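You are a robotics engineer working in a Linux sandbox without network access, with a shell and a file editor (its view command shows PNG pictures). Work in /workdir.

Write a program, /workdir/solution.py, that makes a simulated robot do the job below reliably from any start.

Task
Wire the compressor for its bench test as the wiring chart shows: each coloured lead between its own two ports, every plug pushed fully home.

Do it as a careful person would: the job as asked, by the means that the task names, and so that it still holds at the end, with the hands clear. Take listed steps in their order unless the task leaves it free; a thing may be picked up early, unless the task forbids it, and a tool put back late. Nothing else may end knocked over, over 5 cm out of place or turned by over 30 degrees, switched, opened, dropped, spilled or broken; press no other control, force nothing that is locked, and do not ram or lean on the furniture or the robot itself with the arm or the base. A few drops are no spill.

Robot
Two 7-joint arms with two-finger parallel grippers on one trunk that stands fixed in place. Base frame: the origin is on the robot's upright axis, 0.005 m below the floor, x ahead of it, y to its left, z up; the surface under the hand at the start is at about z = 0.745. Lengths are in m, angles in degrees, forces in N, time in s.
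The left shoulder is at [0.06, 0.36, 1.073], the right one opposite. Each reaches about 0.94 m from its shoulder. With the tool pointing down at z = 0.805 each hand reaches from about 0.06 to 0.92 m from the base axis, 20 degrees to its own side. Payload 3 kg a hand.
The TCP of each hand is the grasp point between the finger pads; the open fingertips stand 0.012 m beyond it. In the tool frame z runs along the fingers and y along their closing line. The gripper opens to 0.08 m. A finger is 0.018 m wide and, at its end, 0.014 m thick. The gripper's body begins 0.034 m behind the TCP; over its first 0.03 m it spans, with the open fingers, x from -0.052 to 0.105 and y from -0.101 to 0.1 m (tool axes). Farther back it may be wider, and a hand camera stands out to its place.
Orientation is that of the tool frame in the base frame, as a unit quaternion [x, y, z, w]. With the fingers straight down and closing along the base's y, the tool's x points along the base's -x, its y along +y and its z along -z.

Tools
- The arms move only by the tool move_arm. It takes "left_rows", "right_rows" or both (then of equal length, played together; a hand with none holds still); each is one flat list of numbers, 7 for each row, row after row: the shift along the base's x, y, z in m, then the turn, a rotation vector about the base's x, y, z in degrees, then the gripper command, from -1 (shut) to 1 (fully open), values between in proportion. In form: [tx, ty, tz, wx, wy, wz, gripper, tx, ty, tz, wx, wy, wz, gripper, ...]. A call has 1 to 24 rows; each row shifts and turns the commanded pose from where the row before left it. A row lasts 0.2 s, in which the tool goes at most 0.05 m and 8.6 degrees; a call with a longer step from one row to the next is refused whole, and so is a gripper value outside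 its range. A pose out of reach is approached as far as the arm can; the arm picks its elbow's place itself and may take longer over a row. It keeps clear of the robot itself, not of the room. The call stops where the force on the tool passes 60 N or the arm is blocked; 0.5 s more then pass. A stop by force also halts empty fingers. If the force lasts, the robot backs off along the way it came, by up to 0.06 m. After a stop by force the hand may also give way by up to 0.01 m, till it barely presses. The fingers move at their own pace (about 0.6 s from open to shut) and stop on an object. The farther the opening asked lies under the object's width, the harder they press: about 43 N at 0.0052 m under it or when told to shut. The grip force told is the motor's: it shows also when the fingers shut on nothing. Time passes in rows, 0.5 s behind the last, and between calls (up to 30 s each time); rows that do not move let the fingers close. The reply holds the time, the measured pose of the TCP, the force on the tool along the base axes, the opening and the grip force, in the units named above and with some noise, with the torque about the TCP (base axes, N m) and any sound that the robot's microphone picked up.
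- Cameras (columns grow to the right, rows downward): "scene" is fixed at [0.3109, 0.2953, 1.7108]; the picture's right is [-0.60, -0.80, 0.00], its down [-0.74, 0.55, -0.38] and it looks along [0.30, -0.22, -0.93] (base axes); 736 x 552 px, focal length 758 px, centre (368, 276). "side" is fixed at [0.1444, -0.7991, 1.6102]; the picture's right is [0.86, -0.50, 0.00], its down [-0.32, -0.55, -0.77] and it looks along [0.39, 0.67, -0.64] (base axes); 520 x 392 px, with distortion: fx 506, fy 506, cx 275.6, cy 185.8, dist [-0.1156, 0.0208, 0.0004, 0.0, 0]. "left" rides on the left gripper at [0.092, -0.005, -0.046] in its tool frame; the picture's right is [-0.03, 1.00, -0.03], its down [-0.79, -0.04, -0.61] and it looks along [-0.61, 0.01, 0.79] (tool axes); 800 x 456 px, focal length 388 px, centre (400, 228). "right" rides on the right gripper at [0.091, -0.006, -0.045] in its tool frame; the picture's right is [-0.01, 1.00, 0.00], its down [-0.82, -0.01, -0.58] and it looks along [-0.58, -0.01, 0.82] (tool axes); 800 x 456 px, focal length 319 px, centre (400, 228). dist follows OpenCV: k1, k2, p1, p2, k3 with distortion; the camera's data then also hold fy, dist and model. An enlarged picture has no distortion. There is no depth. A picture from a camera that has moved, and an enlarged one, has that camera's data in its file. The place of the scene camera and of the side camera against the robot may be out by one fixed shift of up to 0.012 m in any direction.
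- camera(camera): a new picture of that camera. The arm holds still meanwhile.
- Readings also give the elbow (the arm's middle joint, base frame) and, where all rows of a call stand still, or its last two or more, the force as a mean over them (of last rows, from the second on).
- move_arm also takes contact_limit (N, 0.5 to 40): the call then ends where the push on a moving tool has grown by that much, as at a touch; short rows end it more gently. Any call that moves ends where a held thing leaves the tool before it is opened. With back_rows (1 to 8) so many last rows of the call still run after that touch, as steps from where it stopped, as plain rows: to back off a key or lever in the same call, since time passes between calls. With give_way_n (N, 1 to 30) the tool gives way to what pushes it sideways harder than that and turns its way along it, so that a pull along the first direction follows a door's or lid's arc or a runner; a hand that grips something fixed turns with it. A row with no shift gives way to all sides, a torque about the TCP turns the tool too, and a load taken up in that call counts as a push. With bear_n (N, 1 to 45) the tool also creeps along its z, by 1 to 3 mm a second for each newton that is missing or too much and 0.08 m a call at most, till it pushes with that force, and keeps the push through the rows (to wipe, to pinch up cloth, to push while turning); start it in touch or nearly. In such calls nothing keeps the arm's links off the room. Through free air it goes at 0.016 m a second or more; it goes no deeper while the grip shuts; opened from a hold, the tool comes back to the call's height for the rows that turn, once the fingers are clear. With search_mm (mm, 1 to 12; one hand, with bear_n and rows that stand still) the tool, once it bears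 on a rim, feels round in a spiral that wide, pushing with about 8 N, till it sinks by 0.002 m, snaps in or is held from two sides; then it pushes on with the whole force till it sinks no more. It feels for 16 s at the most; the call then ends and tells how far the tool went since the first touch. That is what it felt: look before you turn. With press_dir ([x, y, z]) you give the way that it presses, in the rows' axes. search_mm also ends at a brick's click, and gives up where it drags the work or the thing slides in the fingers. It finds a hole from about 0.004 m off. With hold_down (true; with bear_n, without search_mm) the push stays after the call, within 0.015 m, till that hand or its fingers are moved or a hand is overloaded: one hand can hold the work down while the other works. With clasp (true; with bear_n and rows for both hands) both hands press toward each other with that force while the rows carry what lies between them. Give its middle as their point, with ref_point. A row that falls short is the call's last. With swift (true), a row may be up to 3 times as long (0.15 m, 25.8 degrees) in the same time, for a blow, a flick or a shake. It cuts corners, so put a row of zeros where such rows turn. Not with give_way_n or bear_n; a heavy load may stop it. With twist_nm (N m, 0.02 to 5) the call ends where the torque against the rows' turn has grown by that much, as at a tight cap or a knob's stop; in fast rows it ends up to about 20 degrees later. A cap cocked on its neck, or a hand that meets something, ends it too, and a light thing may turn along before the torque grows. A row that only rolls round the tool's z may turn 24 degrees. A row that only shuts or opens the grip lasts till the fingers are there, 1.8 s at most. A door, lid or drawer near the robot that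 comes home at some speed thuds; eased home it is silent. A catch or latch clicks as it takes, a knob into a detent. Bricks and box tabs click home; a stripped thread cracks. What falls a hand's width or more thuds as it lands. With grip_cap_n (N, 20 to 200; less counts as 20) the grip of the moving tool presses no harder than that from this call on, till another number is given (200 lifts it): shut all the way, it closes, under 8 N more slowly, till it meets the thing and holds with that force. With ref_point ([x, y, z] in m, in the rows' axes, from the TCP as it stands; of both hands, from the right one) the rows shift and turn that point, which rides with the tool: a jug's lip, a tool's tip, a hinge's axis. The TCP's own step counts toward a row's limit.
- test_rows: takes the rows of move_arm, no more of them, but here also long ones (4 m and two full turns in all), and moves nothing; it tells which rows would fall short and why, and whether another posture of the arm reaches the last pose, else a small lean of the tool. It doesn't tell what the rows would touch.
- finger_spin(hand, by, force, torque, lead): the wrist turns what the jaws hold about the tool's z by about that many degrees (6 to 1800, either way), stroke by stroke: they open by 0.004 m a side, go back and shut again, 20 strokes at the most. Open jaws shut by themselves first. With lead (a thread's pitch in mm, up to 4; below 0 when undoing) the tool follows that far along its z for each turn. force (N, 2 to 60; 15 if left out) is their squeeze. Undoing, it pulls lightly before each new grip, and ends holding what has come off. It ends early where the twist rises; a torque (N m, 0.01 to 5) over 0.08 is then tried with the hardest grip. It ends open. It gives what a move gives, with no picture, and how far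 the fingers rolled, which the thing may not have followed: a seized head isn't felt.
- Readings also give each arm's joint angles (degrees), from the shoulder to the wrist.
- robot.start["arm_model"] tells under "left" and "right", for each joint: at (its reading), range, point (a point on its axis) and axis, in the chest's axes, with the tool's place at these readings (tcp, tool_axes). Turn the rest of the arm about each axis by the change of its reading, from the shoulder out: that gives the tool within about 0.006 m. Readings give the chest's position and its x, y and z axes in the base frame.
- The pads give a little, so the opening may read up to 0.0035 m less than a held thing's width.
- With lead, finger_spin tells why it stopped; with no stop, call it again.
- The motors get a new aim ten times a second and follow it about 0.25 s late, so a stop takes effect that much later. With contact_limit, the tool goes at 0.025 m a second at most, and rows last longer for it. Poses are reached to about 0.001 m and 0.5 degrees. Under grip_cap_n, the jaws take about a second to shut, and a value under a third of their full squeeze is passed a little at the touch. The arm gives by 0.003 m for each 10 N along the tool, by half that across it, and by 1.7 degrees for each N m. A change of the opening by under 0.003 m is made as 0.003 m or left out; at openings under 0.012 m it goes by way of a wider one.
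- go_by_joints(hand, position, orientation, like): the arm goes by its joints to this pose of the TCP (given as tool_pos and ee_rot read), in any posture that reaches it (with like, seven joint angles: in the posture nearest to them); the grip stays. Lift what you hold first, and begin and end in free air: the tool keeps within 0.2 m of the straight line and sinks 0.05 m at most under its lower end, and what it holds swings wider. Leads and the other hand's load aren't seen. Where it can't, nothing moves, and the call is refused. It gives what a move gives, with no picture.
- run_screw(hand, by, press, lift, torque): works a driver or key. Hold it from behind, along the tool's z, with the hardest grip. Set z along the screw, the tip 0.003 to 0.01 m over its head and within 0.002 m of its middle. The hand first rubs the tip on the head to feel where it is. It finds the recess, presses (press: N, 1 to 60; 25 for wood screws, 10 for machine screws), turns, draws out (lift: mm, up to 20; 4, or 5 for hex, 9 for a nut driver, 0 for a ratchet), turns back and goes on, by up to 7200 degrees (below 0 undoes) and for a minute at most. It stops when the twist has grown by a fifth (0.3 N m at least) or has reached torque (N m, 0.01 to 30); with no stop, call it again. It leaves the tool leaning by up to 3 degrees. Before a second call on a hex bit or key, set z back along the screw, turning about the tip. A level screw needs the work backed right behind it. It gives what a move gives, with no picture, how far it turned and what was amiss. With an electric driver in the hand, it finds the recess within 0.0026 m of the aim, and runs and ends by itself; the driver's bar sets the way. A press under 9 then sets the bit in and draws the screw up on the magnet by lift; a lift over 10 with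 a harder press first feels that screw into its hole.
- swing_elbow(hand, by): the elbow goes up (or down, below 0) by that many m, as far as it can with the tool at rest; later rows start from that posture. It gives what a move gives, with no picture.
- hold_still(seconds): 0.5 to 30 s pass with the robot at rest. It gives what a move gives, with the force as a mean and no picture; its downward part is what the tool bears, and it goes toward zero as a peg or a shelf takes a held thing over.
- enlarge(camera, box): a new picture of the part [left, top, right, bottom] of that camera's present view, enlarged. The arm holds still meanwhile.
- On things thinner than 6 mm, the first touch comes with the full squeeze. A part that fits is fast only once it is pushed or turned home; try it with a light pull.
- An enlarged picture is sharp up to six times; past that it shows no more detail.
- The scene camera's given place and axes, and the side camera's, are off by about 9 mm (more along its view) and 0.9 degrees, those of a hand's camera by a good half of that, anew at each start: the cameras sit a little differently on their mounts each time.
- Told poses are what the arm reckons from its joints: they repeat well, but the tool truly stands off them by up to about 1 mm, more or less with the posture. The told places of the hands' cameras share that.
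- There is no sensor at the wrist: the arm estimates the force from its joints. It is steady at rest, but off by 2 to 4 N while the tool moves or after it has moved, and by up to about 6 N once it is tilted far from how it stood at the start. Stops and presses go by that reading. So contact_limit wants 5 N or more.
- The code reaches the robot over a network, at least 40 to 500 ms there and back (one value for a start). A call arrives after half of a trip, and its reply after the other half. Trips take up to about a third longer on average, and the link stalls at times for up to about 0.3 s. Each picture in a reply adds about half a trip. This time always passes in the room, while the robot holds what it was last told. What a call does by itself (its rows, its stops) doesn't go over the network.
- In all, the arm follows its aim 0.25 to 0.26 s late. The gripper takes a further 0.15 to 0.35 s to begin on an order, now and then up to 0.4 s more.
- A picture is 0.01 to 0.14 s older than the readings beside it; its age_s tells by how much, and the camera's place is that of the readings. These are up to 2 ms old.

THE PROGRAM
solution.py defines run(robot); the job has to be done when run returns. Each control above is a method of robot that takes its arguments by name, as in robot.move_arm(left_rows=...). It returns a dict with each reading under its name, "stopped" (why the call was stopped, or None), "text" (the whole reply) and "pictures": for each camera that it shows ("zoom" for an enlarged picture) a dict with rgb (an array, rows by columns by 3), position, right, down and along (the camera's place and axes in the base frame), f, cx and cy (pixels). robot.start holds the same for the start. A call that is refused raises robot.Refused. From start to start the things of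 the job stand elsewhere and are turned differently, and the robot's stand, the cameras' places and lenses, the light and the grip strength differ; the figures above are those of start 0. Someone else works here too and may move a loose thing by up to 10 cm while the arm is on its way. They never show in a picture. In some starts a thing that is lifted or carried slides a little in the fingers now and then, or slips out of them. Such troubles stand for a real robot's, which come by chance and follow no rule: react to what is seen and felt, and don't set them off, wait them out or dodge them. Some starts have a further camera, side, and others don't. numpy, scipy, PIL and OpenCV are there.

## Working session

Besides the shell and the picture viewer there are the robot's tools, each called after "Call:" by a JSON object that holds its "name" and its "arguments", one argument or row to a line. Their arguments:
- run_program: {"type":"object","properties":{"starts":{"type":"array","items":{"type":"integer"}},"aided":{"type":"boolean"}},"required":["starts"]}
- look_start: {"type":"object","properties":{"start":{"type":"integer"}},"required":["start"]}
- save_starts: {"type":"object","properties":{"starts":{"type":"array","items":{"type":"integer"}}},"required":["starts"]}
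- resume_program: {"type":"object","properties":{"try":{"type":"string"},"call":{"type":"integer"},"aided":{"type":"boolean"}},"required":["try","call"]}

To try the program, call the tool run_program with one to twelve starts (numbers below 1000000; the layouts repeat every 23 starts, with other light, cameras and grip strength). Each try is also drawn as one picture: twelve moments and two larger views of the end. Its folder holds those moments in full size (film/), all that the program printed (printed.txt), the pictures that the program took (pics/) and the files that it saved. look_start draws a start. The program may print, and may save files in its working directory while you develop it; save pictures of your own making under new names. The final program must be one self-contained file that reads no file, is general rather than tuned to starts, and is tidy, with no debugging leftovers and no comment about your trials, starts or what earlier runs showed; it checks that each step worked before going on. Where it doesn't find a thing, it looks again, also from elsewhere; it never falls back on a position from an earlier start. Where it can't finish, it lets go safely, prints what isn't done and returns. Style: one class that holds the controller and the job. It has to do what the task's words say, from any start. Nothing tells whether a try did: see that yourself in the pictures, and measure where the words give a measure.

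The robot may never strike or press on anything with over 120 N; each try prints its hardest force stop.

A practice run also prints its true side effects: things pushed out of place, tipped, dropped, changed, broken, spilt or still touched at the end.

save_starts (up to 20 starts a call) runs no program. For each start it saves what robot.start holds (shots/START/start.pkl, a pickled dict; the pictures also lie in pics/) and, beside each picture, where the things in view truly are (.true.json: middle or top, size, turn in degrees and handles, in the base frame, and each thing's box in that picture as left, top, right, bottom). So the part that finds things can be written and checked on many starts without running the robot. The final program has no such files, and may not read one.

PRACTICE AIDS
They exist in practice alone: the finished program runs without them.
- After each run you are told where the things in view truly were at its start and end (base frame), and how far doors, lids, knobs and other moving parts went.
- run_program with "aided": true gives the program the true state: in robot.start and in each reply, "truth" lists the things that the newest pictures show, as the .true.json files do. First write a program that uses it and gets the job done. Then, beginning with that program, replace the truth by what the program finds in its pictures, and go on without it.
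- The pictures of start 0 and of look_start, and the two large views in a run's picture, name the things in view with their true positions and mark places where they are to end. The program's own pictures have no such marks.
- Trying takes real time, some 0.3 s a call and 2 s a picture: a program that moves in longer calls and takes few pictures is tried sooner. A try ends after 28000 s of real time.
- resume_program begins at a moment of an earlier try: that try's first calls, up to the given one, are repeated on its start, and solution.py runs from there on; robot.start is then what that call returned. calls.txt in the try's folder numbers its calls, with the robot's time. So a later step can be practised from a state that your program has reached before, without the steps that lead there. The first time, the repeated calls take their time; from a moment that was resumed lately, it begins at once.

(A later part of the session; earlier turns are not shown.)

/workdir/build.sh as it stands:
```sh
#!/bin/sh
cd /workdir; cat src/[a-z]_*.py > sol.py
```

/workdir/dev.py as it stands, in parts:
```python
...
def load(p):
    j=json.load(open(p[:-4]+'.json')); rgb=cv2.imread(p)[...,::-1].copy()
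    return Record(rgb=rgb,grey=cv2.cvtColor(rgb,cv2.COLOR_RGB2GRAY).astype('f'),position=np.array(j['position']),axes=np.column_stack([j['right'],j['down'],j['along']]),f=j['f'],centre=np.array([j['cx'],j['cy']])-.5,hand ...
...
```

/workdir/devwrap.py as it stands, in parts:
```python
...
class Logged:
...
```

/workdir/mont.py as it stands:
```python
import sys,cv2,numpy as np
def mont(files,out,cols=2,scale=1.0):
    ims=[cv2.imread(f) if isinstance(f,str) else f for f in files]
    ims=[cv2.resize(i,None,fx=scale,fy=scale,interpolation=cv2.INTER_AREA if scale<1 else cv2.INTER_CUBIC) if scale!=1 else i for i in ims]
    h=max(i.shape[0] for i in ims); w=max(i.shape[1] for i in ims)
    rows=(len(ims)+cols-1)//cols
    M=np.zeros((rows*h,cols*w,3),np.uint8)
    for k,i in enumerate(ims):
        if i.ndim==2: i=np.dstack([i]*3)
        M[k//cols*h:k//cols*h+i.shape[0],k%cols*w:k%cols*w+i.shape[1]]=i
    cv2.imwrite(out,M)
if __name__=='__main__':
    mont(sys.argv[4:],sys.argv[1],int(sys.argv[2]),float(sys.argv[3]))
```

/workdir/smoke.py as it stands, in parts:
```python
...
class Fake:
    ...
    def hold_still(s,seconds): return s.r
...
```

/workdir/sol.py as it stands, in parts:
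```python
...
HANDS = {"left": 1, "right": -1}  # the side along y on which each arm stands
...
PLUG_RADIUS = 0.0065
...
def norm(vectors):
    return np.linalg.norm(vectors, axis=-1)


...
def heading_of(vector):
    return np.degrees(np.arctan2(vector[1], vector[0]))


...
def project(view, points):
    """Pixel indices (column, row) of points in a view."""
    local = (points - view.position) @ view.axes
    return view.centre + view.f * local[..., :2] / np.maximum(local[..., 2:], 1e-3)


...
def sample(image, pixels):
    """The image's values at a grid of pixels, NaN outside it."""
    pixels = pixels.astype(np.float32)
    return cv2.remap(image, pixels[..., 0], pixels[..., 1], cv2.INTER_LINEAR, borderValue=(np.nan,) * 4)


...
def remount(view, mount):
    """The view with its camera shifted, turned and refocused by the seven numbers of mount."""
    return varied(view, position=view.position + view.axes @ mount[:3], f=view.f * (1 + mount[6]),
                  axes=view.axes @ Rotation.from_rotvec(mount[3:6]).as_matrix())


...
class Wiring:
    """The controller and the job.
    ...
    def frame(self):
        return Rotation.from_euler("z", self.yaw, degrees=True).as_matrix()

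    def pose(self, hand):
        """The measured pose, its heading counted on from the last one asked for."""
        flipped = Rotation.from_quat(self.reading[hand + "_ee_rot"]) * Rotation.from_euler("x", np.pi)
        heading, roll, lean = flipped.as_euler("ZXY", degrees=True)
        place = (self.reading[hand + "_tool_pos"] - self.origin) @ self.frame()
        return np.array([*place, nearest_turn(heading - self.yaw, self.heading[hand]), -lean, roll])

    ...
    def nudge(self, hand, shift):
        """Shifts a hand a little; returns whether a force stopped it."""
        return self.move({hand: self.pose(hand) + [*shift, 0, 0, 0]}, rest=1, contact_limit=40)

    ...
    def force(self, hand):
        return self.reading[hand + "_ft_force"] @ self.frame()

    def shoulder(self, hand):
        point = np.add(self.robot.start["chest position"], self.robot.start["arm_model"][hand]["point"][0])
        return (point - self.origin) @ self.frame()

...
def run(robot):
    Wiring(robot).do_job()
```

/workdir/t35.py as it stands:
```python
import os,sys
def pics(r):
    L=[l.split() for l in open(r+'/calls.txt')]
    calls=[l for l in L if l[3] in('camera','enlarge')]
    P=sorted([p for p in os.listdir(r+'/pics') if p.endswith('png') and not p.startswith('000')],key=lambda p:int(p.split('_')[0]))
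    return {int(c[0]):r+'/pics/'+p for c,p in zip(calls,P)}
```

View /workdir/v/a.png

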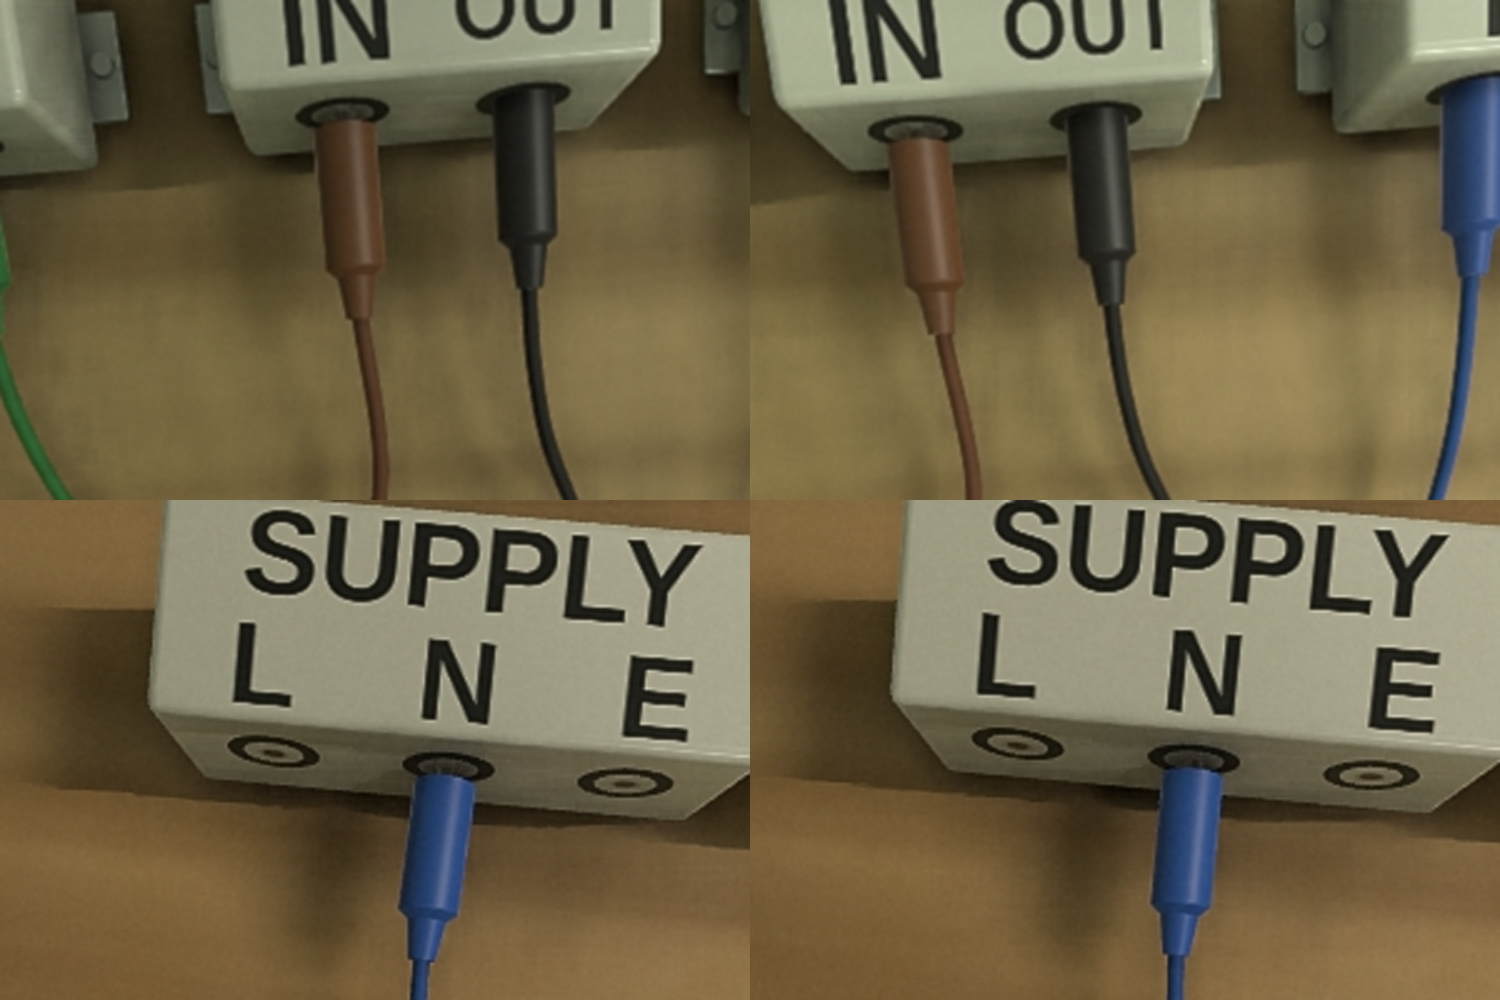

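```bash
cd /workdir && cat > t36.py <<'E'
"""collect seat pictures of dev runs with calibrated views"""
import sys,glob,gzip,pickle,json,re,numpy as np,cv2
import sol
from sol import *
from t35 import pics
def seats(d):
    st=pickle.load(gzip.open(sorted(glob.glob(d+'/state*.pkl'))[-1]))[0]
    P=pics(d); L=open(d+'/calls.log').read().split('\n')
    # calls.log counts only calls that were not refused
    cams=[int(l.split()[0]) for l in L if re.match(r'\d+ None (camera|enlarge)',l)]
    P=dict(zip(cams,[P[k] for k in sorted(P)]))
    F=Rotation.from_euler('z',st['yaw'],degrees=True).as_matrix()
    for i,l in enumerate(L):
        m=re.match(r'## seat (\d+) \[?\s*([-0-9.]+)',l)
        if m and re.match(r'\d+ None',L[i-1]):
            n=int(L[i-1].split()[0]); f=P[n]; j=json.load(open(f[:-3]+'json')); hand='left' if 'left' in L[i-1] else 'right'
            rgb=cv2.imread(f)[...,::-1].astype('f4')
            v=Record(hand=hand,rgb=rgb,grey=cv2.cvtColor(rgb,cv2.COLOR_RGB2GRAY),f=j['f'],centre=np.array([j['cx'],j['cy']])-.5,position=(j['position']-st['origin'])@F,axes=F.T@np.column_stack([j['right'],j['down'],j['along']]))
            port=int(m[1])
            yield Record(run=d[5:],n=n,port=port,old=float(m[2]),view=remount(v,st['mounts'][hand]),at=st['ports'][port],colour=st['colours'][port])
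def ridge(s):
    x,y=np.mgrid[-0.05:0.008:0.0002,-0.014:0.0141:0.0002]
    return sample(s.view.rgb,project(s.view,s.at+np.dstack([x,y,np.full_like(x,PLUG_RADIUS)])))
if __name__=='__main__':
    out=[]
    for d in sorted(sum((glob.glob(f'runs/{p}_*') for p in sys.argv[1:]),[])):
        for s in seats(d):
            s.patch=ridge(s); s.cam=s.view.position-s.at; del s.view; out.append(s)
    pickle.dump(out,open('v/seats.pkl','wb')); print(len(out))
E
python3 t36.py 013 014 015 017 && cat > t37.py <<'E'
import pickle,numpy as np,cv2,sys
from mont import mont
S=pickle.load(open('v/seats.pkl','rb'))
x=np.arange(-0.05,0.008,0.0002)*1000
for s in S:
    p=np.log(s.patch[:,60:81].mean(1)+6)
    ref=np.median(p[(x>-24)&(x<-12)],axis=0)
    d=np.linalg.norm(p-ref,axis=1); d[np.isnan(d)]=9
    hit=np.flatnonzero((x>-16)&(d>0.4))
    s.gap=-x[hit[0]] if len(hit) else -9
    s.cut=np.isnan(p[x<2]).any()
S=[s for s in S if not s.cut]
for c in sorted({s.colour for s in S}):
    g=[s.gap for s in S if s.colour==c]; print(c,len(g),np.histogram(g,[-10,-2,-1,-.5,0,.5,1,1.5,2,2.5,3,4,6,20])[0])
B=sorted(S,key=lambda s:-s.gap)[:66]
ims=[]
for s in B:
    im=np.ascontiguousarray(np.nan_to_num(s.patch)[::-1,::-1,::-1][:200].clip(0,255).astype('u1'))
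    cv2.putText(im,s.run.replace('start',''),(2,150),0,.5,(255,255,255),1); cv2.putText(im,'p%d n%d'%(s.port,s.n),(2,170),0,.5,(255,255,255),1); cv2.putText(im,'%.1f (%.1f)'%(s.gap,s.old),(2,190),0,.5,(255,255,255),1)
    ims.append(im)
mont(ims,'v/a.png',11,1)
E
python3 t37.py
```

```text
1088
black 165 [ 0  0  0  0  3  7 16 22 66 32 18  1  0]
blue 170 [ 0  0  0  0  0  2 20 14 59 33 29  9  4]
brown 164 [ 0  0  0  0  2  3 11  9 59 37 38  5  0]
green 161 [ 0  0  0  0  1  9 21 23 54 36 16  1  0]
red 166 [ 0  0  0  0  4 13 29 35 46 30  8  1  0]
yellow 164 [ 0  0  0  0  4  6 54 32 45 17  6  0  0]
```

View /workdir/v/a.png

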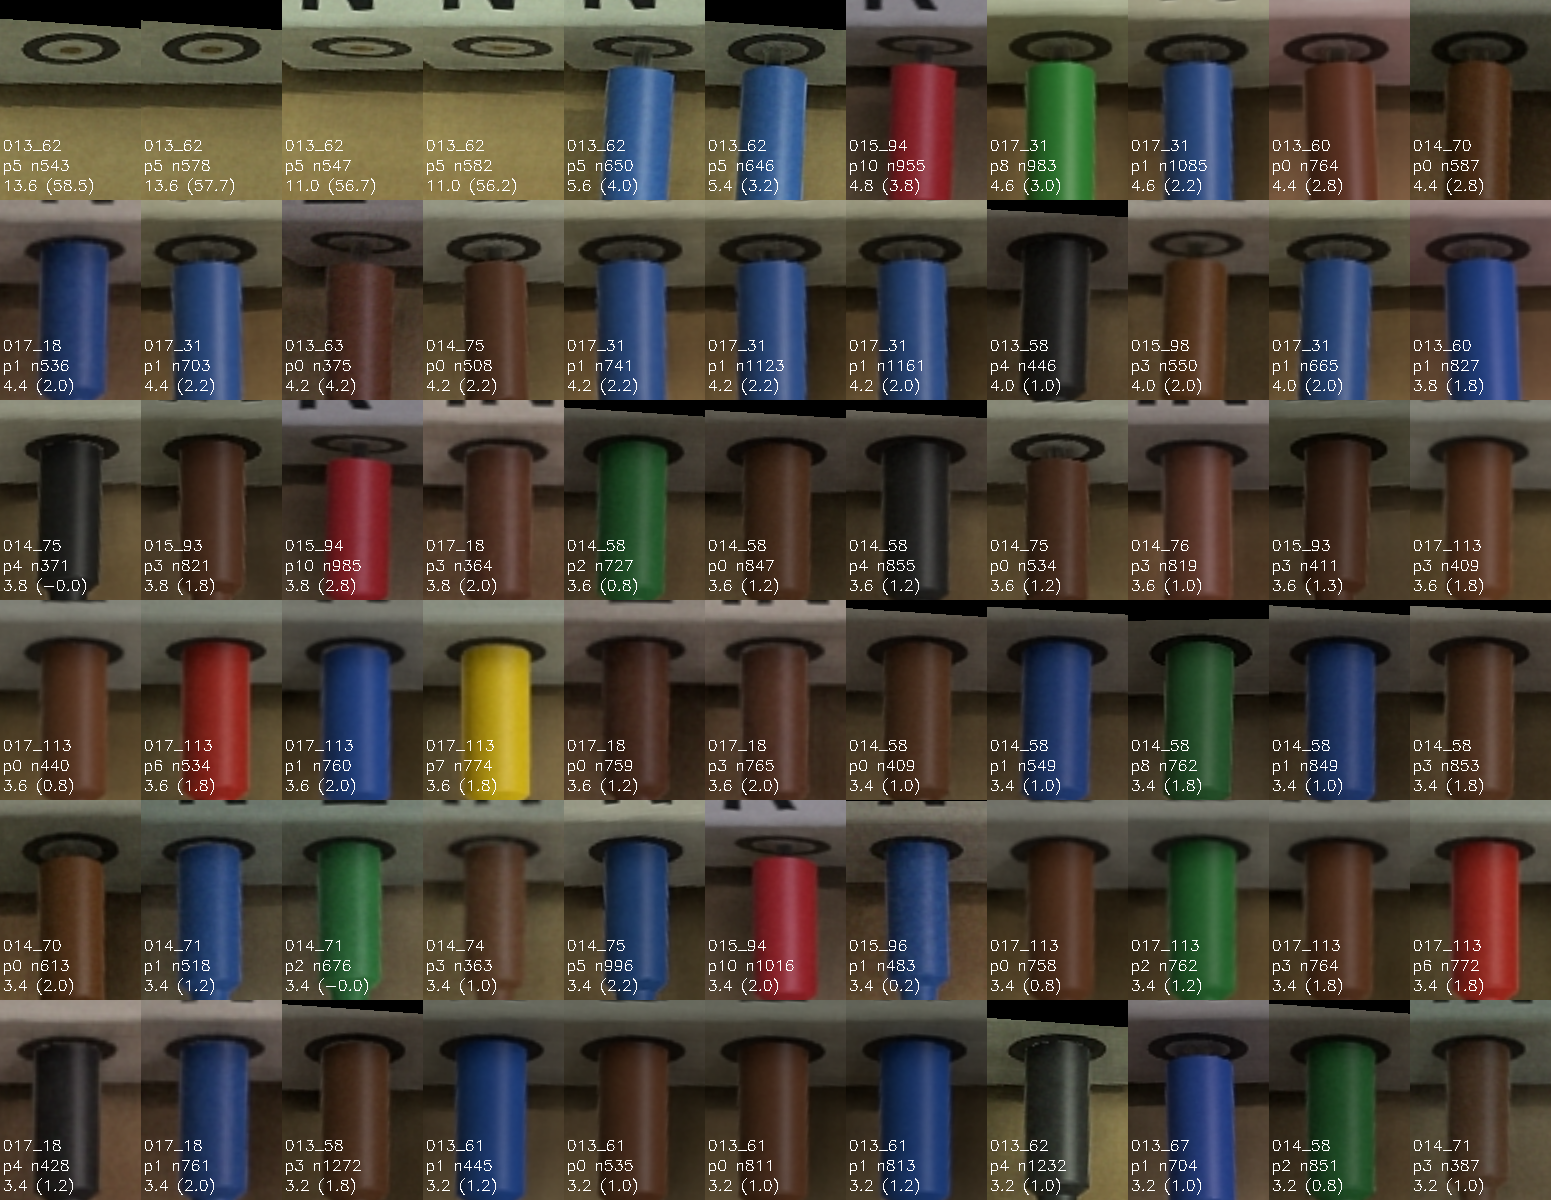

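```bash
cd /workdir && cat > t38.py <<'E'
import re,glob,sys,numpy as np
def pushes(d):
    cur=[];kind=None
    for l in open(d+'/calls.log'):
        if "'contact_limit': 40" in l or 'bear_n' in l:
            m=re.search(r'(\d+) .* ([lr]) n\d+ p(\[.*?\]) F(\[.*?\]) w(\S+)',l)
            cur.append(dict(n=int(l.split()[0]),h=m[2],p=np.array(eval(m[3])),F=np.array(eval(m[4])),w=float(m[5]),snap='snap' in l.split('heard')[-1] and 'heard' in l,search='bear_n' in l,l=l))
        elif not l.startswith('##') and cur:
            yield cur; cur=[]
if __name__=='__main__':
  for d in sorted(sum((glob.glob(f'runs/{p}_*') for p in sys.argv[1:]),[])):
    out=[]
    for c in pushes(d):
        if c[0]['w']<.001 : continue
        k=[i for i,x in enumerate(c) if x['snap']]
        pre=c[:k[0]] if k else c
        if not pre: out.append('s'); continue
        x=max(pre,key=lambda x:-x['F'][0]); last=pre[-1]
        out.append('%s%d%s'%(c[0]['h'] if c[0]['w']>.0125 else 'P%d:'%(c[0]['w']*1000),-(last if k else x)['F'][0],'' if k else '!'))
    print(d[5:].replace('start',''),*out)
E
python3 t38.py 014 015 017
```

```text
014_58 P12:42 P12:24 P12:28 P12:29 P12:41 P12:35 P12:25 P12:41 P12:23 P12:25 P12:35 P12:40
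014_69 l17 r22 l11 l19 r16 l20 l12 r21 l17 r18 l19 r20
014_70 P11:52! P9:34 P11:25 P11:26 P11:24 P11:26 P12:51! P10:52! P10:36 P11:22 P11:23 P11:37 P11:24 P11:22 P11:39
014_71 P11:21 P11:19 P11:13 P11:12 P11:16 P11:14 P11:15 P11:11 P11:18 P11:16 P11:17 P11:12
014_72 P12:20 P12:15 P12:21 P12:21 P12:17 P12:15 P12:16 P12:18 P12:18 P12:15 P12:19 P12:17
014_73 P11:12 P11:12 P11:7 P11:14 P11:8 P11:13 P11:13 P11:7 P11:15 P11:9 P11:9 P11:18
014_74 P11:13 P11:10 P11:13 P11:15 P11:4 P11:12 P11:6 s P11:9 P11:13 P11:16 P11:16
014_75 P12:32 P12:26 P12:25 P12:51! P10:51! P10:50 P12:43 P12:29 P12:18 P12:38 P12:39 P12:38 P12:29 P12:40
014_76 l30 l23 l28 r19 l40 P12:25 l35 r42 l41 r40 l29 r33
014_77 l49! P12:20 l26 l21 r17 r22 l16 l21 l16 l18 r18 r20 r17
014_78 l16 l18 r19 l21 l19 r18 l18 r20 l18 r18 l21 r17
014_79 l3! r6 l6 l6 l19 r8 s r19 l4 r7 l7 r8
015_100 l2! r2! s s l-1! l1! s s l0! r7 l8 s
015_82 P11:18 P11:21 P11:23 P11:17 P11:19 P11:13 P11:13 P11:20 P11:18 P11:18 P11:15 P11:36
015_83 l20 r19 l18 l22 l28 l19 r18 l36 l20 r23 l25 r21
015_85 P12:17 P12:25 P12:11 P12:38 P12:26 P12:28 P12:28 P12:19 P12:32 P12:24 P12:22 P12:21
015_88 l33 l21 l21 r22 l21 l22 l24 r22 l24 r19 l19 r21
015_89 P11:22 P11:16 P11:20 P11:16 P11:12 P11:15 P11:25 P11:17 P11:16 P11:22 P11:13 P11:16
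015_92 r21 l18 l19 l25 l17 r15 l20 r18 l24 r20 l31 r26
015_93 P11:26 P11:22 P11:30 P11:19 P11:23 P11:26 P11:29 P11:19 P11:27 P11:21 P11:28 P11:42
015_94 P11:37 P11:31 P11:41 P11:51! P9:53! P9:54! P11:35 P11:34 P11:34 P11:23 P11:27 P11:49 P11:27 P11:51! P8:50! P8:51! P7:28 P9:49
015_96 P11:0! P11:7 P11:1! s s P11:10 s P11:0! P11:1! P11:7 P11:2! s
015_97 P11:16 P11:10 P11:13 P11:17 P11:12 P11:13 P11:13 P11:18 P11:18 P11:11 P11:17 P11:14
015_98 P11:21 P11:13 P11:51! P9:21 P11:13 P11:17 P11:22 P11:14 P11:21 P11:17 P11:15 P11:20 P11:17
017_107 l22 l19 l19 l26 l21 r22 l47 r13 l25 r22 l48 r18
017_113 l9 l7 l17 r10 s s l8 l16 l7 r7 l20 r11
017_12 P12:44 P12:23 P12:53! P12:40 P12:35 P12:39 P12:43 P12:24 P12:33 P12:51! P11:42 P12:46 P12:34 P12:52! P12:27
017_18 P12:19 P12:15 P12:17 P12:17 P12:17 P12:27 P12:18 P12:8 P12:18 P12:16 P12:17 P12:14
017_31 l30 r23 r22 l53! P12:46! P12:42! l25 l39 l25 r18 l21 r51! P12:28 l31 r22 P12:43! P12:42!
017_38 l13 l13 l15 l13 l13 r15 l14 r13 l12 r16 l11 r14
```

```bash
cd /workdir && python3 - <<'E'
from t35 import pics
from mont import mont
import cv2,json
a=pics('runs/016_start110')
ks=[k for k in sorted(a) if k>300 and 'left' in a[k] and abs(json.load(open(a[k][:-3]+'json'))['position'][2]-.95)<.02]
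print([(k,json.load(open(a[k][:-3]+'json'))['position'][1]) for k in ks])
ims=[cv2.putText(cv2.imread(a[k])[0:230].copy(),str(k),(5,220),0,.8,(255,255,255),2) for k in ks[:6]]
mont(ims,'v/a.png',2,1)
E
grep -h heard runs/01[457]_*/calls.log | sed "s/.*'heard'//" | sed 's/[0-9.]\+/N/g' | cut -c1-120 | sort | uniq -c | sort -rn | head
```

```text
[(359, 0.1323), (386, 0.2967), (416, 0.0915), (479, 0.0067), (507, 0.2572), (608, 0.2171), (703, 0.2962), (705, 0.2565), (707, 0.2178), (709, 0.1318), (711, 0.0939), (713, 0.0063)]
    339 : 'snap'}
     10 : 'snap', 'stops so far': 'N, the hardest at N N'}
      5 : 'snap', 'stopped in row N (left hand)': 'it sank and bears again, or is held from two sides; the commanded pose is now
      2 : 'snap', 'stopped in row N (left hand)': "the force on the tool changed by as much as was asked; the commanded pose now
      1 : 'thud', 'stops so far': 'N, the hardest at N N', 'stopped (right hand)': 'the force on the tool passed its limit at N 
      1 : 'thud', 'stopped in row N (right hand)': 'the held thing left the tool; the commanded pose is now the measured one'}
      1 : 'snap', 'stops so far': 'N, the hardest at N N', 'stopped in row N (left hand)': 'the force on the tool passed its lim
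      1 : 'snap', 'stopped in row N (right hand)': 'it sank and bears again, or is held from two sides; the commanded pose is no
      1 : 'snap', 'stopped in row N (right hand)': "the force on the tool changed by as much as was asked; the commanded pose no
```

View /workdir/v/a.png

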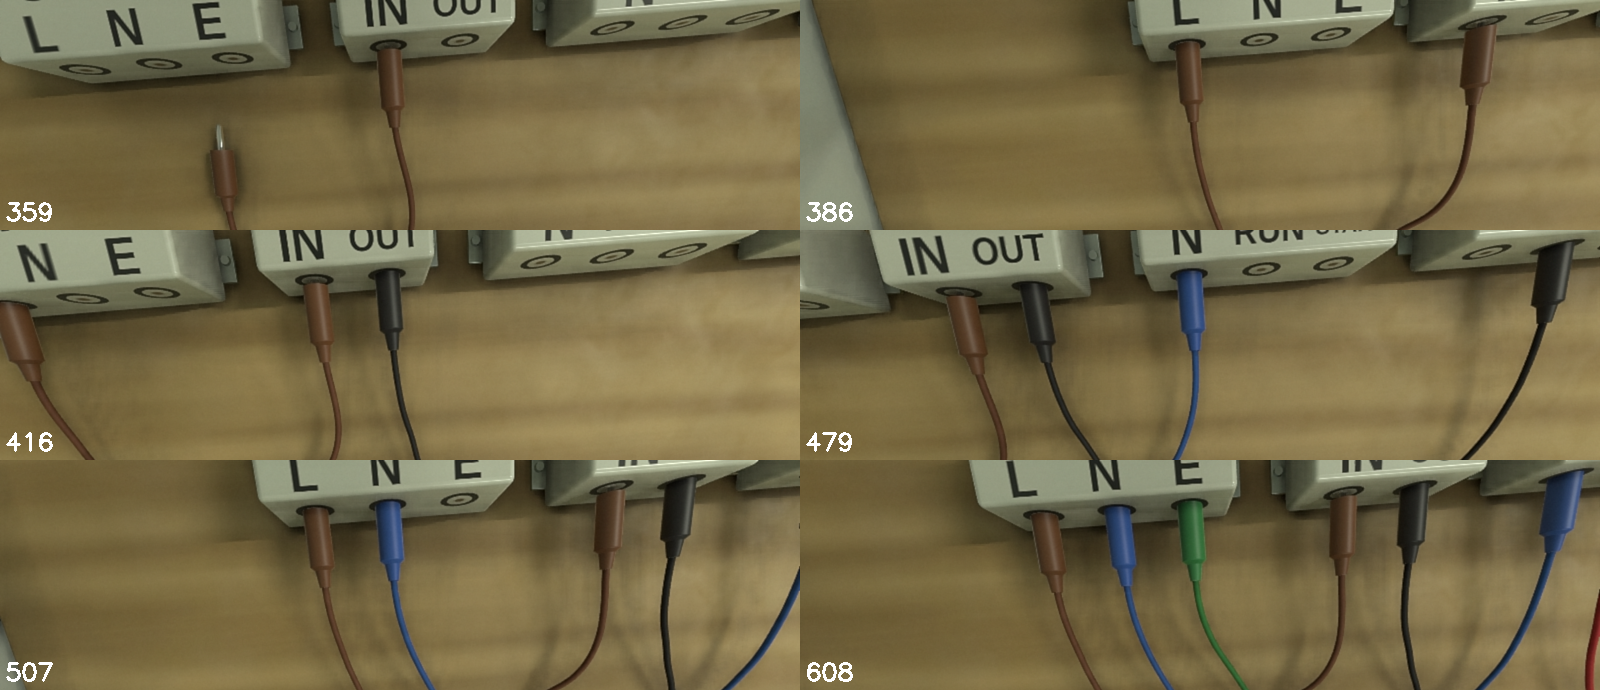

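```bash
cd /workdir && sed -n 349,359p runs/016_start110/calls.txt; cat > solution.py <<'E'
def run(robot):
    r = robot.start
    print({k: v for k, v in r.items() if k in ('clock', 'left_tool_pos', 'left_ft_force', 'heard', 'stopped', 'left_gripper_width')})
    r = robot.hold_still(seconds=1)
    print({k: v for k, v in r.items() if k in ('clock', 'left_tool_pos', 'left_ft_force', 'heard', 'stopped', 'left_gripper_width')})
E
grep -l pop runs/*/calls.log | head; grep -h "pop" runs/*/calls.log | cut -c1-260 | head -8
```

```text
349 747.0 s move_arm
350 748.5 s move_arm
351 750.2 s move_arm
352 752.9 s move_arm
353 754.2 s move_arm
354 755.9 s move_arm
355 758.4 s move_arm
356 760.5 s move_arm
357 761.9 s move_arm
358 766.6 s go_by_joints
359 766.9 s camera
runs/012_start56/calls.log
373 670.5 move_arm {'contact_limit': 40}  r n1 p[0.7329, -0.189, 0.7757] F[-0.2, -1.1, 0.7] w0.0127 q[4, 46, 9, 101, -36, 17, -135] el-0.33 {'heard': 'pop', 'stops so far': '1, the hardest at 75 N'}
```

Call:
{"name": "resume_program", "arguments": {
  "try": "016_start110",
  "call": 353
}}

```text
start 110: the program ran to its end; ended at 756 s after 1 calls; force stops 0; side effects: brown test lead b is still touched; picture: runs/018_start110/film.png
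truly, at the start (base frame, m): brown test lead middle [0.735, 0.067, 0.733]; brown test plug middle [0.748, 0.257, 0.737], turned -9.0 degrees; brown test plug middle [0.722, -0.123, 0.737], turned -6.0 degrees; black test lead middle [0.667, 0.122, 0.732]; black test plug middle [0.655, 0.387, 0.737], turned 6.0 degrees; black test plug middle [0.678, -0.144, 0.737], turned 22.0 degrees; blue test lead middle [0.651, 0.05, 0.733]; blue test plug middle [0.718, 0.28, 0.737], turned 132.0 degrees; blue test plug middle [0.618, -0.188, 0.737], turned 163.0 degrees; red test lead middle [0.557, -0.027, 0.733]; red test plug middle [0.584, 0.188, 0.737], turned -15.0 degrees; red test plug middle [0.569, -0.246, 0.737], turned 2.0 degrees; yellow test lead middle [0.584, 0.093, 0.734]; yellow test plug middle [0.613, 0.31, 0.737], turned 170.0 degrees; yellow test plug middle [0.492, -0.096, 0.737], turned -71.0 degrees; green test lead middle [0.525, 0.023, 0.732]
truly, at the end (base frame, m): brown test lead middle [0.652, 0.187, 0.74]; brown test plug middle [0.735, 0.245, 0.737], turned 81.0 degrees; brown test plug middle [0.771, 0.129, 0.76], turned 86.0 degrees; black test lead middle [0.559, 0.038, 0.732]; black test plug middle [0.559, 0.301, 0.737], turned -171.0 degrees; black test plug middle [0.527, -0.225, 0.737], turned 165.0 degrees; blue test lead middle [0.519, 0.131, 0.733]; blue test plug middle [0.515, 0.371, 0.737], turned 177.0 degrees; blue test plug middle [0.508, -0.107, 0.737], turned -11.0 degrees; red test lead middle [0.466, -0.014, 0.733]; red test plug middle [0.476, 0.206, 0.737], turned 3.0 degrees; red test plug middle [0.435, -0.231, 0.737], turned -16.0 degrees; yellow test lead middle [0.363, 0.02, 0.733]; yellow test plug middle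 [0.357, 0.24, 0.737], turned -171.0 degrees; yellow test plug middle [0.343, -0.199, 0.737], turned -3.0 degrees; green test lead middle [0.427, 0.068, 0.732]
{'stopped': None, 'clock': 754.2, 'left_tool_pos': [0.759, 0.13, 0.7667], 'left_ft_force': [1.5, 1.9, -0.2], 'left_gripper_width': 0.0122}
{'stopped': None, 'clock': 756.1, 'left_tool_pos': [0.759, 0.13, 0.7667], 'left_ft_force': [1.6, 1.9, -0.2], 'left_gripper_width': 0.0122}
```

Call:
{"name": "resume_program", "arguments": {
  "try": "016_start110",
  "call": 354
}}

```text
start 110: the program ran to its end; ended at 758 s after 1 calls; force stops 0; side effects: none; picture: runs/019_start110/film.png
truly, at the start (base frame, m): brown test lead middle [0.735, 0.067, 0.733]; brown test plug middle [0.748, 0.257, 0.737], turned -9.0 degrees; brown test plug middle [0.722, -0.123, 0.737], turned -6.0 degrees; black test lead middle [0.667, 0.122, 0.732]; black test plug middle [0.655, 0.387, 0.737], turned 6.0 degrees; black test plug middle [0.678, -0.144, 0.737], turned 22.0 degrees; blue test lead middle [0.651, 0.05, 0.733]; blue test plug middle [0.718, 0.28, 0.737], turned 132.0 degrees; blue test plug middle [0.618, -0.188, 0.737], turned 163.0 degrees; red test lead middle [0.557, -0.027, 0.733]; red test plug middle [0.584, 0.188, 0.737], turned -15.0 degrees; red test plug middle [0.569, -0.246, 0.737], turned 2.0 degrees; yellow test lead middle [0.584, 0.093, 0.734]; yellow test plug middle [0.613, 0.31, 0.737], turned 170.0 degrees; yellow test plug middle [0.492, -0.096, 0.737], turned -71.0 degrees; green test lead middle [0.525, 0.023, 0.732]
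truly, at the end (base frame, m): brown test lead middle [0.652, 0.187, 0.74]; brown test plug middle [0.735, 0.245, 0.737], turned 81.0 degrees; brown test plug middle [0.771, 0.129, 0.76], turned 86.0 degrees; black test lead middle [0.559, 0.038, 0.732]; black test plug middle [0.559, 0.301, 0.737], turned -171.0 degrees; black test plug middle [0.527, -0.225, 0.737], turned 165.0 degrees; blue test lead middle [0.519, 0.131, 0.733]; blue test plug middle [0.515, 0.371, 0.737], turned 177.0 degrees; blue test plug middle [0.508, -0.107, 0.737], turned -11.0 degrees; red test lead middle [0.466, -0.014, 0.733]; red test plug middle [0.476, 0.206, 0.737], turned 3.0 degrees; red test plug middle [0.435, -0.231, 0.737], turned -16.0 degrees; yellow test lead middle [0.363, 0.02, 0.733]; yellow test plug middle [0.357, 0.24, 0.737], turned -171.0 degrees; yellow test plug middle [0.343, -0.199, 0.737], turned -3.0 degrees; green test lead middle [0.427, 0.068, 0.732]
{'stopped': None, 'clock': 755.9, 'left_tool_pos': [0.759, 0.13, 0.7667], 'left_ft_force': [0.8, 0.8, -0.1], 'left_gripper_width': 0.0181}
{'stopped': None, 'clock': 757.8, 'left_tool_pos': [0.759, 0.13, 0.7667], 'left_ft_force': [0.8, 0.8, 0.0], 'left_gripper_width': 0.0181}
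```

Call:
{"name": "resume_program", "arguments": {
  "try": "016_start110",
  "call": 352
}}

```text
start 110: the program ran to its end; ended at 755 s after 1 calls; force stops 0; side effects: brown test lead b is still touched; picture: runs/020_start110/film.png
truly, at the start (base frame, m): brown test lead middle [0.735, 0.067, 0.733]; brown test plug middle [0.748, 0.257, 0.737], turned -9.0 degrees; brown test plug middle [0.722, -0.123, 0.737], turned -6.0 degrees; black test lead middle [0.667, 0.122, 0.732]; black test plug middle [0.655, 0.387, 0.737], turned 6.0 degrees; black test plug middle [0.678, -0.144, 0.737], turned 22.0 degrees; blue test lead middle [0.651, 0.05, 0.733]; blue test plug middle [0.718, 0.28, 0.737], turned 132.0 degrees; blue test plug middle [0.618, -0.188, 0.737], turned 163.0 degrees; red test lead middle [0.557, -0.027, 0.733]; red test plug middle [0.584, 0.188, 0.737], turned -15.0 degrees; red test plug middle [0.569, -0.246, 0.737], turned 2.0 degrees; yellow test lead middle [0.584, 0.093, 0.734]; yellow test plug middle [0.613, 0.31, 0.737], turned 170.0 degrees; yellow test plug middle [0.492, -0.096, 0.737], turned -71.0 degrees; green test lead middle [0.525, 0.023, 0.732]
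truly, at the end (base frame, m): brown test lead middle [0.652, 0.187, 0.74]; brown test plug middle [0.735, 0.245, 0.737], turned 81.0 degrees; brown test plug middle [0.771, 0.129, 0.76], turned 86.0 degrees; black test lead middle [0.559, 0.038, 0.732]; black test plug middle [0.559, 0.301, 0.737], turned -171.0 degrees; black test plug middle [0.527, -0.225, 0.737], turned 165.0 degrees; blue test lead middle [0.519, 0.131, 0.733]; blue test plug middle [0.515, 0.371, 0.737], turned 177.0 degrees; blue test plug middle [0.508, -0.107, 0.737], turned -11.0 degrees; red test lead middle [0.466, -0.014, 0.733]; red test plug middle [0.476, 0.206, 0.737], turned 3.0 degrees; red test plug middle [0.435, -0.231, 0.737], turned -16.0 degrees; yellow test lead middle [0.363, 0.02, 0.733]; yellow test plug middle [0.357, 0.24, 0.737], turned -171.0 degrees; yellow test plug middle [0.343, -0.199, 0.737], turned -3.0 degrees; green test lead middle [0.427, 0.068, 0.732]
{'stopped': "stopped in row 9 (left hand): the force on the tool changed by as much as was asked; the commanded pose now lies on the row's line, as far along as the tool got", 'clock': 752.9, 'left_tool_pos': [0.759, 0.13, 0.7667], 'left_ft_force': [1.5, 2.1, -0.6], 'left_gripper_width': 0.0122, 'heard': 'snap'}
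{'stopped': None, 'clock': 754.8, 'left_tool_pos': [0.759, 0.13, 0.7667], 'left_ft_force': [1.6, 2.0, -0.1], 'left_gripper_width': 0.0122}
```

```bash
cd /workdir && for r in 015_start100 015_start96 014_start79; do echo $r; grep -A9 '## near' runs/$r/calls.log | sed 's/ q\[.*el[-0-9.]*//; s/move_arm //' | grep -v 'w0.0[178][89]\|w0.080\|camera\|go_by\|^--' | cut -c1-130 | head -24; done
```

```text
015_start100
## near [ 0.2  0.3 -0.6] [-1.1951  0.2275 -1.7   ]
508 936.5 {'contact_limit': 8}  l n10 p[0.7437, 0.1152, 0.7737] F[-6.5, 2.6, 0.2] w0.0129 {'heard': 'snap'}
## touch [-1.3  0.2  0.1] [-6.4385  2.7487  0.2   ]
509 937.5 {'contact_limit': 40}  l n2 p[0.7437, 0.1152, 0.7737] F[-2.6, 1.6, -0.9] w0.0129 
## pushed 4 left 0 True [-1.3  0.2  0.1] [-2.5625  1.6593 -0.9   ]
## near [0.4 0.1 0.3] [ 0.7044  0.1839 -0.4   ]
535 986.6 {'contact_limit': 8}  r n10 p[0.7503, -0.1736, 0.7723] F[-3.7, -0.1, 1.2] w0.0129 {'heard': 'snap'}
## touch [-1.2  0.3 -0.3] [-3.7013 -0.0149  1.2   ]
536 987.7 {'contact_limit': 40}  r n2 p[0.7503, -0.1736, 0.7723] F[-2.0, 1.1, 0.8] w0.0129 
## pushed 9 right -180 True [-1.2  0.3 -0.3] [-1.9742  1.1457  0.8   ]
## near [ 0.5 -0.7 -0.1] [ 0.8929 -0.3206 -0.9   ]
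563 1041.0 {'contact_limit': 8}  r n10 p[0.7436, 0.0319, 0.7745] F[-4.4, 1.6, -0.2] w0.0129 
## touch [-2.7  0.2  0.3] [-4.3621  1.7007 -0.2   ]
564 1042.0 {'contact_limit': 40}  r n2 p[0.7459, 0.0319, 0.7744] F[-4.6, 2.2, 0.4] w0.0129 {'heard': 'snap'}
565 1043.1 {'contact_limit': 40}  r n2 p[0.7459, 0.0319, 0.7744] F[-1.5, 2.9, -0.8] w0.0129 
## pushed 5 right 0 True [-0.4  0.2  0.2] [-1.433   2.9337 -0.8   ]
## near [-0.5 -0.1  0.2] [-0.1999  0.0046 -1.9   ]
594 1095.4 {'contact_limit': 8}  l n10 p[0.7275, 0.2802, 0.7741] F[-1.1, 2.0, -0.8] w0.0129 {'stopped': "stopped in row 5 (left ha
## touch [-13.8  -0.2   0.2] [-1.0537  2.0248 -0.8   ]
595 1099.7 {'bear_n': 12, 'search_mm': 6}  l n4 p[0.7415, 0.2804, 0.7744] F[-1.5, 0.4, -1.3] w0.0129d from two sides; the commande
## searched [ 0.2 -0.3  0.5] [-1.4904  0.4344 -1.3   ]
596 1100.8 {'contact_limit': 40}  l n2 p[0.7415, 0.2804, 0.7744] F[-0.8, -0.3, -1.6] w0.0129 
## pushed 1 left 0 True [ 0.2 -0.3  0.5] [-0.8067 -0.2815 -1.6   ]
## near [-0.8 -0.2  0.2] [-0.1908  0.4045 -0.9   ]
015_start96
## near [ 0.  -1.   0.1] [-1.1907  0.1794 -0.8   ]
418 937.5 {'contact_limit': 8}  l n10 p[0.7559, 0.1917, 0.7776] F[-1.4, 0.6, 0.8] w0.0115 {'stopped': "stopped in row 10 (left han
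## touch [-3.4 -0.1  0.1] [-1.3571  0.6916  0.8   ]
419 938.9 {'contact_limit': 40}  l n2 p[0.7559, 0.1917, 0.7776] F[-0.6, 0.5, 1.1] w0.0115 
## pushed 3 left 180 True [-3.4 -0.1  0.1] [-0.5655  0.5387  1.1   ]
420 940.5   l n2 p[0.7559, 0.1917, 0.7776] F[-0.9, 0.2, 1.3] w0.0177 
421 943.2 {'contact_limit': 10}  l n1 p[0.7434, 0.1902, 0.8177] F[-0.1, -0.3, -0.1] w0.0177 
## near [-0.3 -0.   0.3] [-1.4168 -0.2064  0.2   ]
446 1003.8 {'contact_limit': 8}  l n10 p[0.7442, 0.3549, 0.778] F[2.9, -0.3, -2.6] w0.0115 {'stopped': "stopped in row 10 (left ha
## touch [-4.   0.1 -0.2] [ 2.8737 -0.4919 -2.6   ]
447 1005.3 {'contact_limit': 40}  l n2 p[0.7443, 0.3549, 0.7781] F[0.1, -0.4, -2.8] w0.0115 
448 1006.7 {'contact_limit': 40}  l n2 p[0.7445, 0.3549, 0.7781] F[-7.7, -0.5, 0.6] w0.0115 
449 1008.0 {'contact_limit': 40}  l n2 p[0.7467, 0.355, 0.7779] F[-7.3, -0.2, 0.9] w0.0115 {'heard': 'snap'}
450 1009.4 {'contact_limit': 40}  l n2 p[0.7467, 0.355, 0.7778] F[-0.2, 0.2, -0.6] w0.0115 
## pushed 0 left 180 True [-1.5  0.  -0.4] [-0.1863  0.2128 -0.6   ]
451 1011.2   l n2 p[0.7468, 0.355, 0.7779] F[1.0, 0.3, 0.1] w0.0175 
452 1013.9 {'contact_limit': 10}  l n1 p[0.7323, 0.3543, 0.817] F[-1.2, -0.6, -1.8] w0.0175 
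## near [-0.2  0.1 -0.1] [-0.6385 -0.5588 -0.7   ]
477 1071.9 {'contact_limit': 8}  l n10 p[0.7494, 0.3179, 0.7798] F[-6.4, -0.9, 0.6] w0.0115 {'heard': 'snap'}
## touch [-1.3 -0.3 -0.6] [-6.4456 -0.4731  0.6   ]
478 1073.4 {'contact_limit': 40}  l n2 p[0.7494, 0.3179, 0.7797] F[-1.4, -1.0, -0.3] w0.0115 
## pushed 1 left 0 True [-1.3 -0.3 -0.7] [-1.4633 -0.9048 -0.3   ]
479 1075.2   l n2 p[0.7494, 0.3179, 0.7799] F[-0.2, -0.7, 1.4] w0.0177 
480 1077.9 {'contact_limit': 10}  l n1 p[0.7346, 0.317, 0.8177] F[0.0, -1.8, -0.2] w0.0177 
014_start79
## near [ 0.   0.1 -1. ] [-0.7096  0.2766  0.3   ]
352 698.0 {'contact_limit': 8}  l n10 p[0.771, 0.0988, 0.777] F[-3.8, 0.5, 1.3] w0.0129 {'heard': 'snap'}
## touch [-1.6 -0.3 -0.3] [-3.8145  0.3738  1.3   ]
353 699.1 {'contact_limit': 40}  l n2 p[0.771, 0.0988, 0.777] F[-3.9, 0.6, 1.0] w0.0129 
## pushed 4 left 0 True [-1.6 -0.3 -0.3] [-3.9177  0.4704  1.    ]
354 701.1   l n2 p[0.771, 0.0988, 0.7769] F[1.8, -0.5, 0.1] w0.0179 
355 703.4 {'contact_limit': 10}  l n1 p[0.7575, 0.0993, 0.8122] F[2.2, 1.2, 0.4] w0.0179 
## near [-0.2  0.2  0.4] [0.873  0.8294 1.4   ]
379 748.1 {'contact_limit': 8}  r n10 p[0.7607, -0.1896, 0.7781] F[1.0, 1.3, 0.9] w0.0129 {'stopped': "stopped in row 10 (right ha
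## touch [-2.5  0.   0.1] [0.9564 1.3324 0.9   ]
380 749.3 {'contact_limit': 40}  r n2 p[0.7607, -0.1896, 0.7781] F[-3.3, 1.5, 2.5] w0.0129 
381 750.4 {'contact_limit': 40}  r n2 p[0.7622, -0.1897, 0.778] F[-6.8, 0.5, 1.7] w0.0129 
382 751.5 {'contact_limit': 40}  r n2 p[0.7644, -0.1897, 0.7782] F[-7.1, 1.8, 2.6] w0.0129 {'heard': 'snap'}
383 752.7 {'contact_limit': 40}  r n2 p[0.7644, -0.1898, 0.7781] F[-0.9, 2.1, 1.0] w0.0129 
## pushed 9 right 0 True [ 1.2 -0.   0.1] [-0.9691  2.069   1.    ]
384 754.0   r n2 p[0.7644, -0.1898, 0.7782] F[-0.6, 1.9, 1.3] w0.0179 
385 756.3 {'contact_limit': 10}  r n1 p[0.7462, -0.1893, 0.8122] F[1.1, 2.2, 1.6] w0.0179 
## near [ 0.1  0.8 -0. ] [ 0.9393 -1.1695  0.5   ]
431 842.2 {'contact_limit': 8}  l n10 p[0.7721, 0.1403, 0.7752] F[3.6, -1.5, -0.5] w0.0130 {'stopped': "stopped in row 10 (left ha
## touch [-1.9  0.3  0.2] [ 3.6477 -1.3799 -0.5   ]
432 843.3 {'contact_limit': 40}  l n2 p[0.7721, 0.1402, 0.7752] F[-2.8, 0.2, 1.2] w0.0130 
433 844.5 {'contact_limit': 40}  l n2 p[0.7738, 0.1401, 0.7753] F[-6.2, 0.8, 1.7] w0.0130 
434 845.6 {'contact_limit': 40}  l n2 p[0.775, 0.1401, 0.7752] F[-7.3, -0.5, 3.4] w0.0130 {'heard': 'snap'}
435 846.7 {'contact_limit': 40}  l n2 p[0.775, 0.1401, 0.7751] F[-0.2, -1.2, 1.8] w0.0130 
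```

```bash
cd /workdir && sed -n '641p;659p;665p' runs/017_start31/calls.txt; cat > xbase.py <<'E'

import gzip
def restore(robot, blob):
    import base64
    state, start = pickle.loads(base64.b64decode(blob))
    r = Logged(robot); r.start = {**robot.start, **start}
    w = Wiring(r); vars(w).update(state); w.reading = robot.hold_still(seconds=0.5)
    for h in HANDS:
        w.heading[h] = heading_of(w.pose(h)[:2] - w.shoulder(h)[:2]) + HANDS[h] * (w.reading[h + "_joint angles"][6] + 180)
    return w
def show(w, h, port, tag=''):
    p = w.pose(h)
    print(tag, ((p[:3] - w.ports[port]) * 1000).round(1), p[3:].round(1), 'F', w.force(h).round(1), 'M', (w.reading[h + '_moment'] @ w.frame()).round(2), w.reading[h + '_gripper_width'], w.reading.get('heard') or '')
E
cat > xmk.py <<'E'
import sys,gzip,pickle,base64,glob,os
from sol import *
os.system('./build.sh')
st=pickle.load(gzip.open(sys.argv[1]))[0]
s=pickle.load(open(glob.glob('shots/*/start.pkl')[0],'rb'))
blob=base64.b64encode(pickle.dumps((st,{k:s[k] for k in('arm_model','chest position')}))).decode()
open('solution.py','w').write(open('sol.py').read()+open('devwrap.py').read()+open('xbase.py').read()+f'BLOB="{blob}"\n'+open(sys.argv[2]).read())
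E
cat > x1.py <<'E'
def run(robot):
    w = restore(robot, BLOB); h = 'left'; w.opening[h] = 0
    show(w, h, 1)
    for d in ((0,0,1),(0,0,1),(0,0,1),(0,0,-2),(0,0,-2),(0,0,-1),(0,0,-1),(0,0,-1),(0,0,-1),(0,0,3),(0,1,0),(0,1,0),(0,-2,0),(0,-1,0),(0,-1,0),(0,-1,0),(0,2,0)):
        w.nudge(h, np.array(d) * .001); show(w, h, 1, d)
        if w.reading.get('heard'): break
E
python3 xmk.py runs/017_start31/state24.pkl x1.py && python3 -c "import solution"
```

```text
641 1106.2 s move_arm
659 1123.4 s move_arm
665 1131.8 s camera
```

Call:
{"name": "resume_program", "arguments": {
  "try": "017_start31",
  "call": 657
}}

```text
start 31: the program ran to its end; ended at 1128 s after 7 calls; force stops 0; side effects: blue test lead a is still touched; picture: runs/021_start31/film.png
truly, at the start (base frame, m): brown test lead middle [0.741, 0.207, 0.739]; brown test plug middle [0.756, 0.398, 0.742], turned 173.0 degrees; brown test plug middle [0.721, 0.017, 0.742], turned -12.0 degrees; black test lead middle [0.699, 0.001, 0.738]; black test plug middle [0.724, 0.265, 0.742], turned 140.0 degrees; black test plug middle [0.678, -0.264, 0.742], turned -4.0 degrees; blue test lead middle [0.709, 0.127, 0.739]; blue test plug middle [0.651, 0.36, 0.742], turned -176.0 degrees; blue test plug middle [0.752, -0.108, 0.742], turned 1.0 degrees; red test lead middle [0.525, 0.017, 0.738]; red test plug middle [0.477, 0.234, 0.742], turned 13.0 degrees; red test plug middle [0.572, -0.199, 0.742], turned -73.0 degrees; yellow test lead middle [0.592, 0.137, 0.739]; yellow test plug middle [0.607, 0.356, 0.742], turned -4.0 degrees; yellow test plug middle [0.581, -0.084, 0.742], turned 174.0 degrees; green test lead middle [0.57, -0.038, 0.738]
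truly, at the end (base frame, m): brown test lead middle [0.496, 0.215, 0.739]; brown test plug middle [0.517, 0.404, 0.743], turned 172.0 degrees; brown test plug middle [0.511, 0.026, 0.743], turned 11.0 degrees; black test lead middle [0.633, -0.03, 0.746]; black test plug middle [0.754, 0.115, 0.766], turned 65.0 degrees; black test plug middle [0.76, -0.173, 0.766], turned -92.0 degrees; blue test lead middle [0.639, 0.161, 0.75]; blue test plug middle [0.75, 0.282, 0.766], turned -101.0 degrees; blue test plug middle [0.754, 0.032, 0.766], turned 104.0 degrees; red test lead middle [0.396, 0.002, 0.738]; red test plug middle [0.38, 0.222, 0.743], turned -170.0 degrees; red test plug middle [0.393, -0.219, 0.742], turned 20.0 degrees; yellow test lead middle [0.496, 0.008, 0.738]; yellow test plug middle [0.494, 0.23, 0.743], turned -177.0 degrees; yellow test plug middle [0.487, -0.213, 0.742], turned 7.0 degrees; green test lead middle [0.451, 0.081, 0.738]
 [-23.    1.4   8. ] [-2.  15.2  0.3] F [-45.9   0.2   2.4] M [-0.14  0.42  0.18] 0.0129 
(0, 0, 1) [-23.    1.4   8. ] [-2.  15.2  0.3] F [-45.4   0.    0.7] M [-0.15  0.42  0.15] 0.0129 
(0, 0, 1) [-22.9   1.4   8. ] [-1.9 15.2  0.4] F [-45.1  -0.2  -1. ] M [-0.14  0.54  0.1 ] 0.0129 
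(0, 0, 1) [-22.9   1.4   8. ] [-1.9 15.1  0.4] F [-43.2  -0.6  -2.7] M [-0.14  0.61  0.21] 0.0129 
(0, 0, -2) [-22.8   1.4   8. ] [-2.  15.1  0.3] F [-45.   -0.3   0.5] M [-0.14  0.44  0.2 ] 0.0129 
(0, 0, -2) [-22.8   1.5   7.9] [-2.1 15.2  0.4] F [-46.5   0.4   4. ] M [-0.15  0.41  0.1 ] 0.0129 
(0, 0, -1) [-18.9   1.4   7.6] [-1.9 15.7  0.2] F [-34.5  -1.6   1.2] M [0.08 0.29 0.25] 0.0129 snap
```

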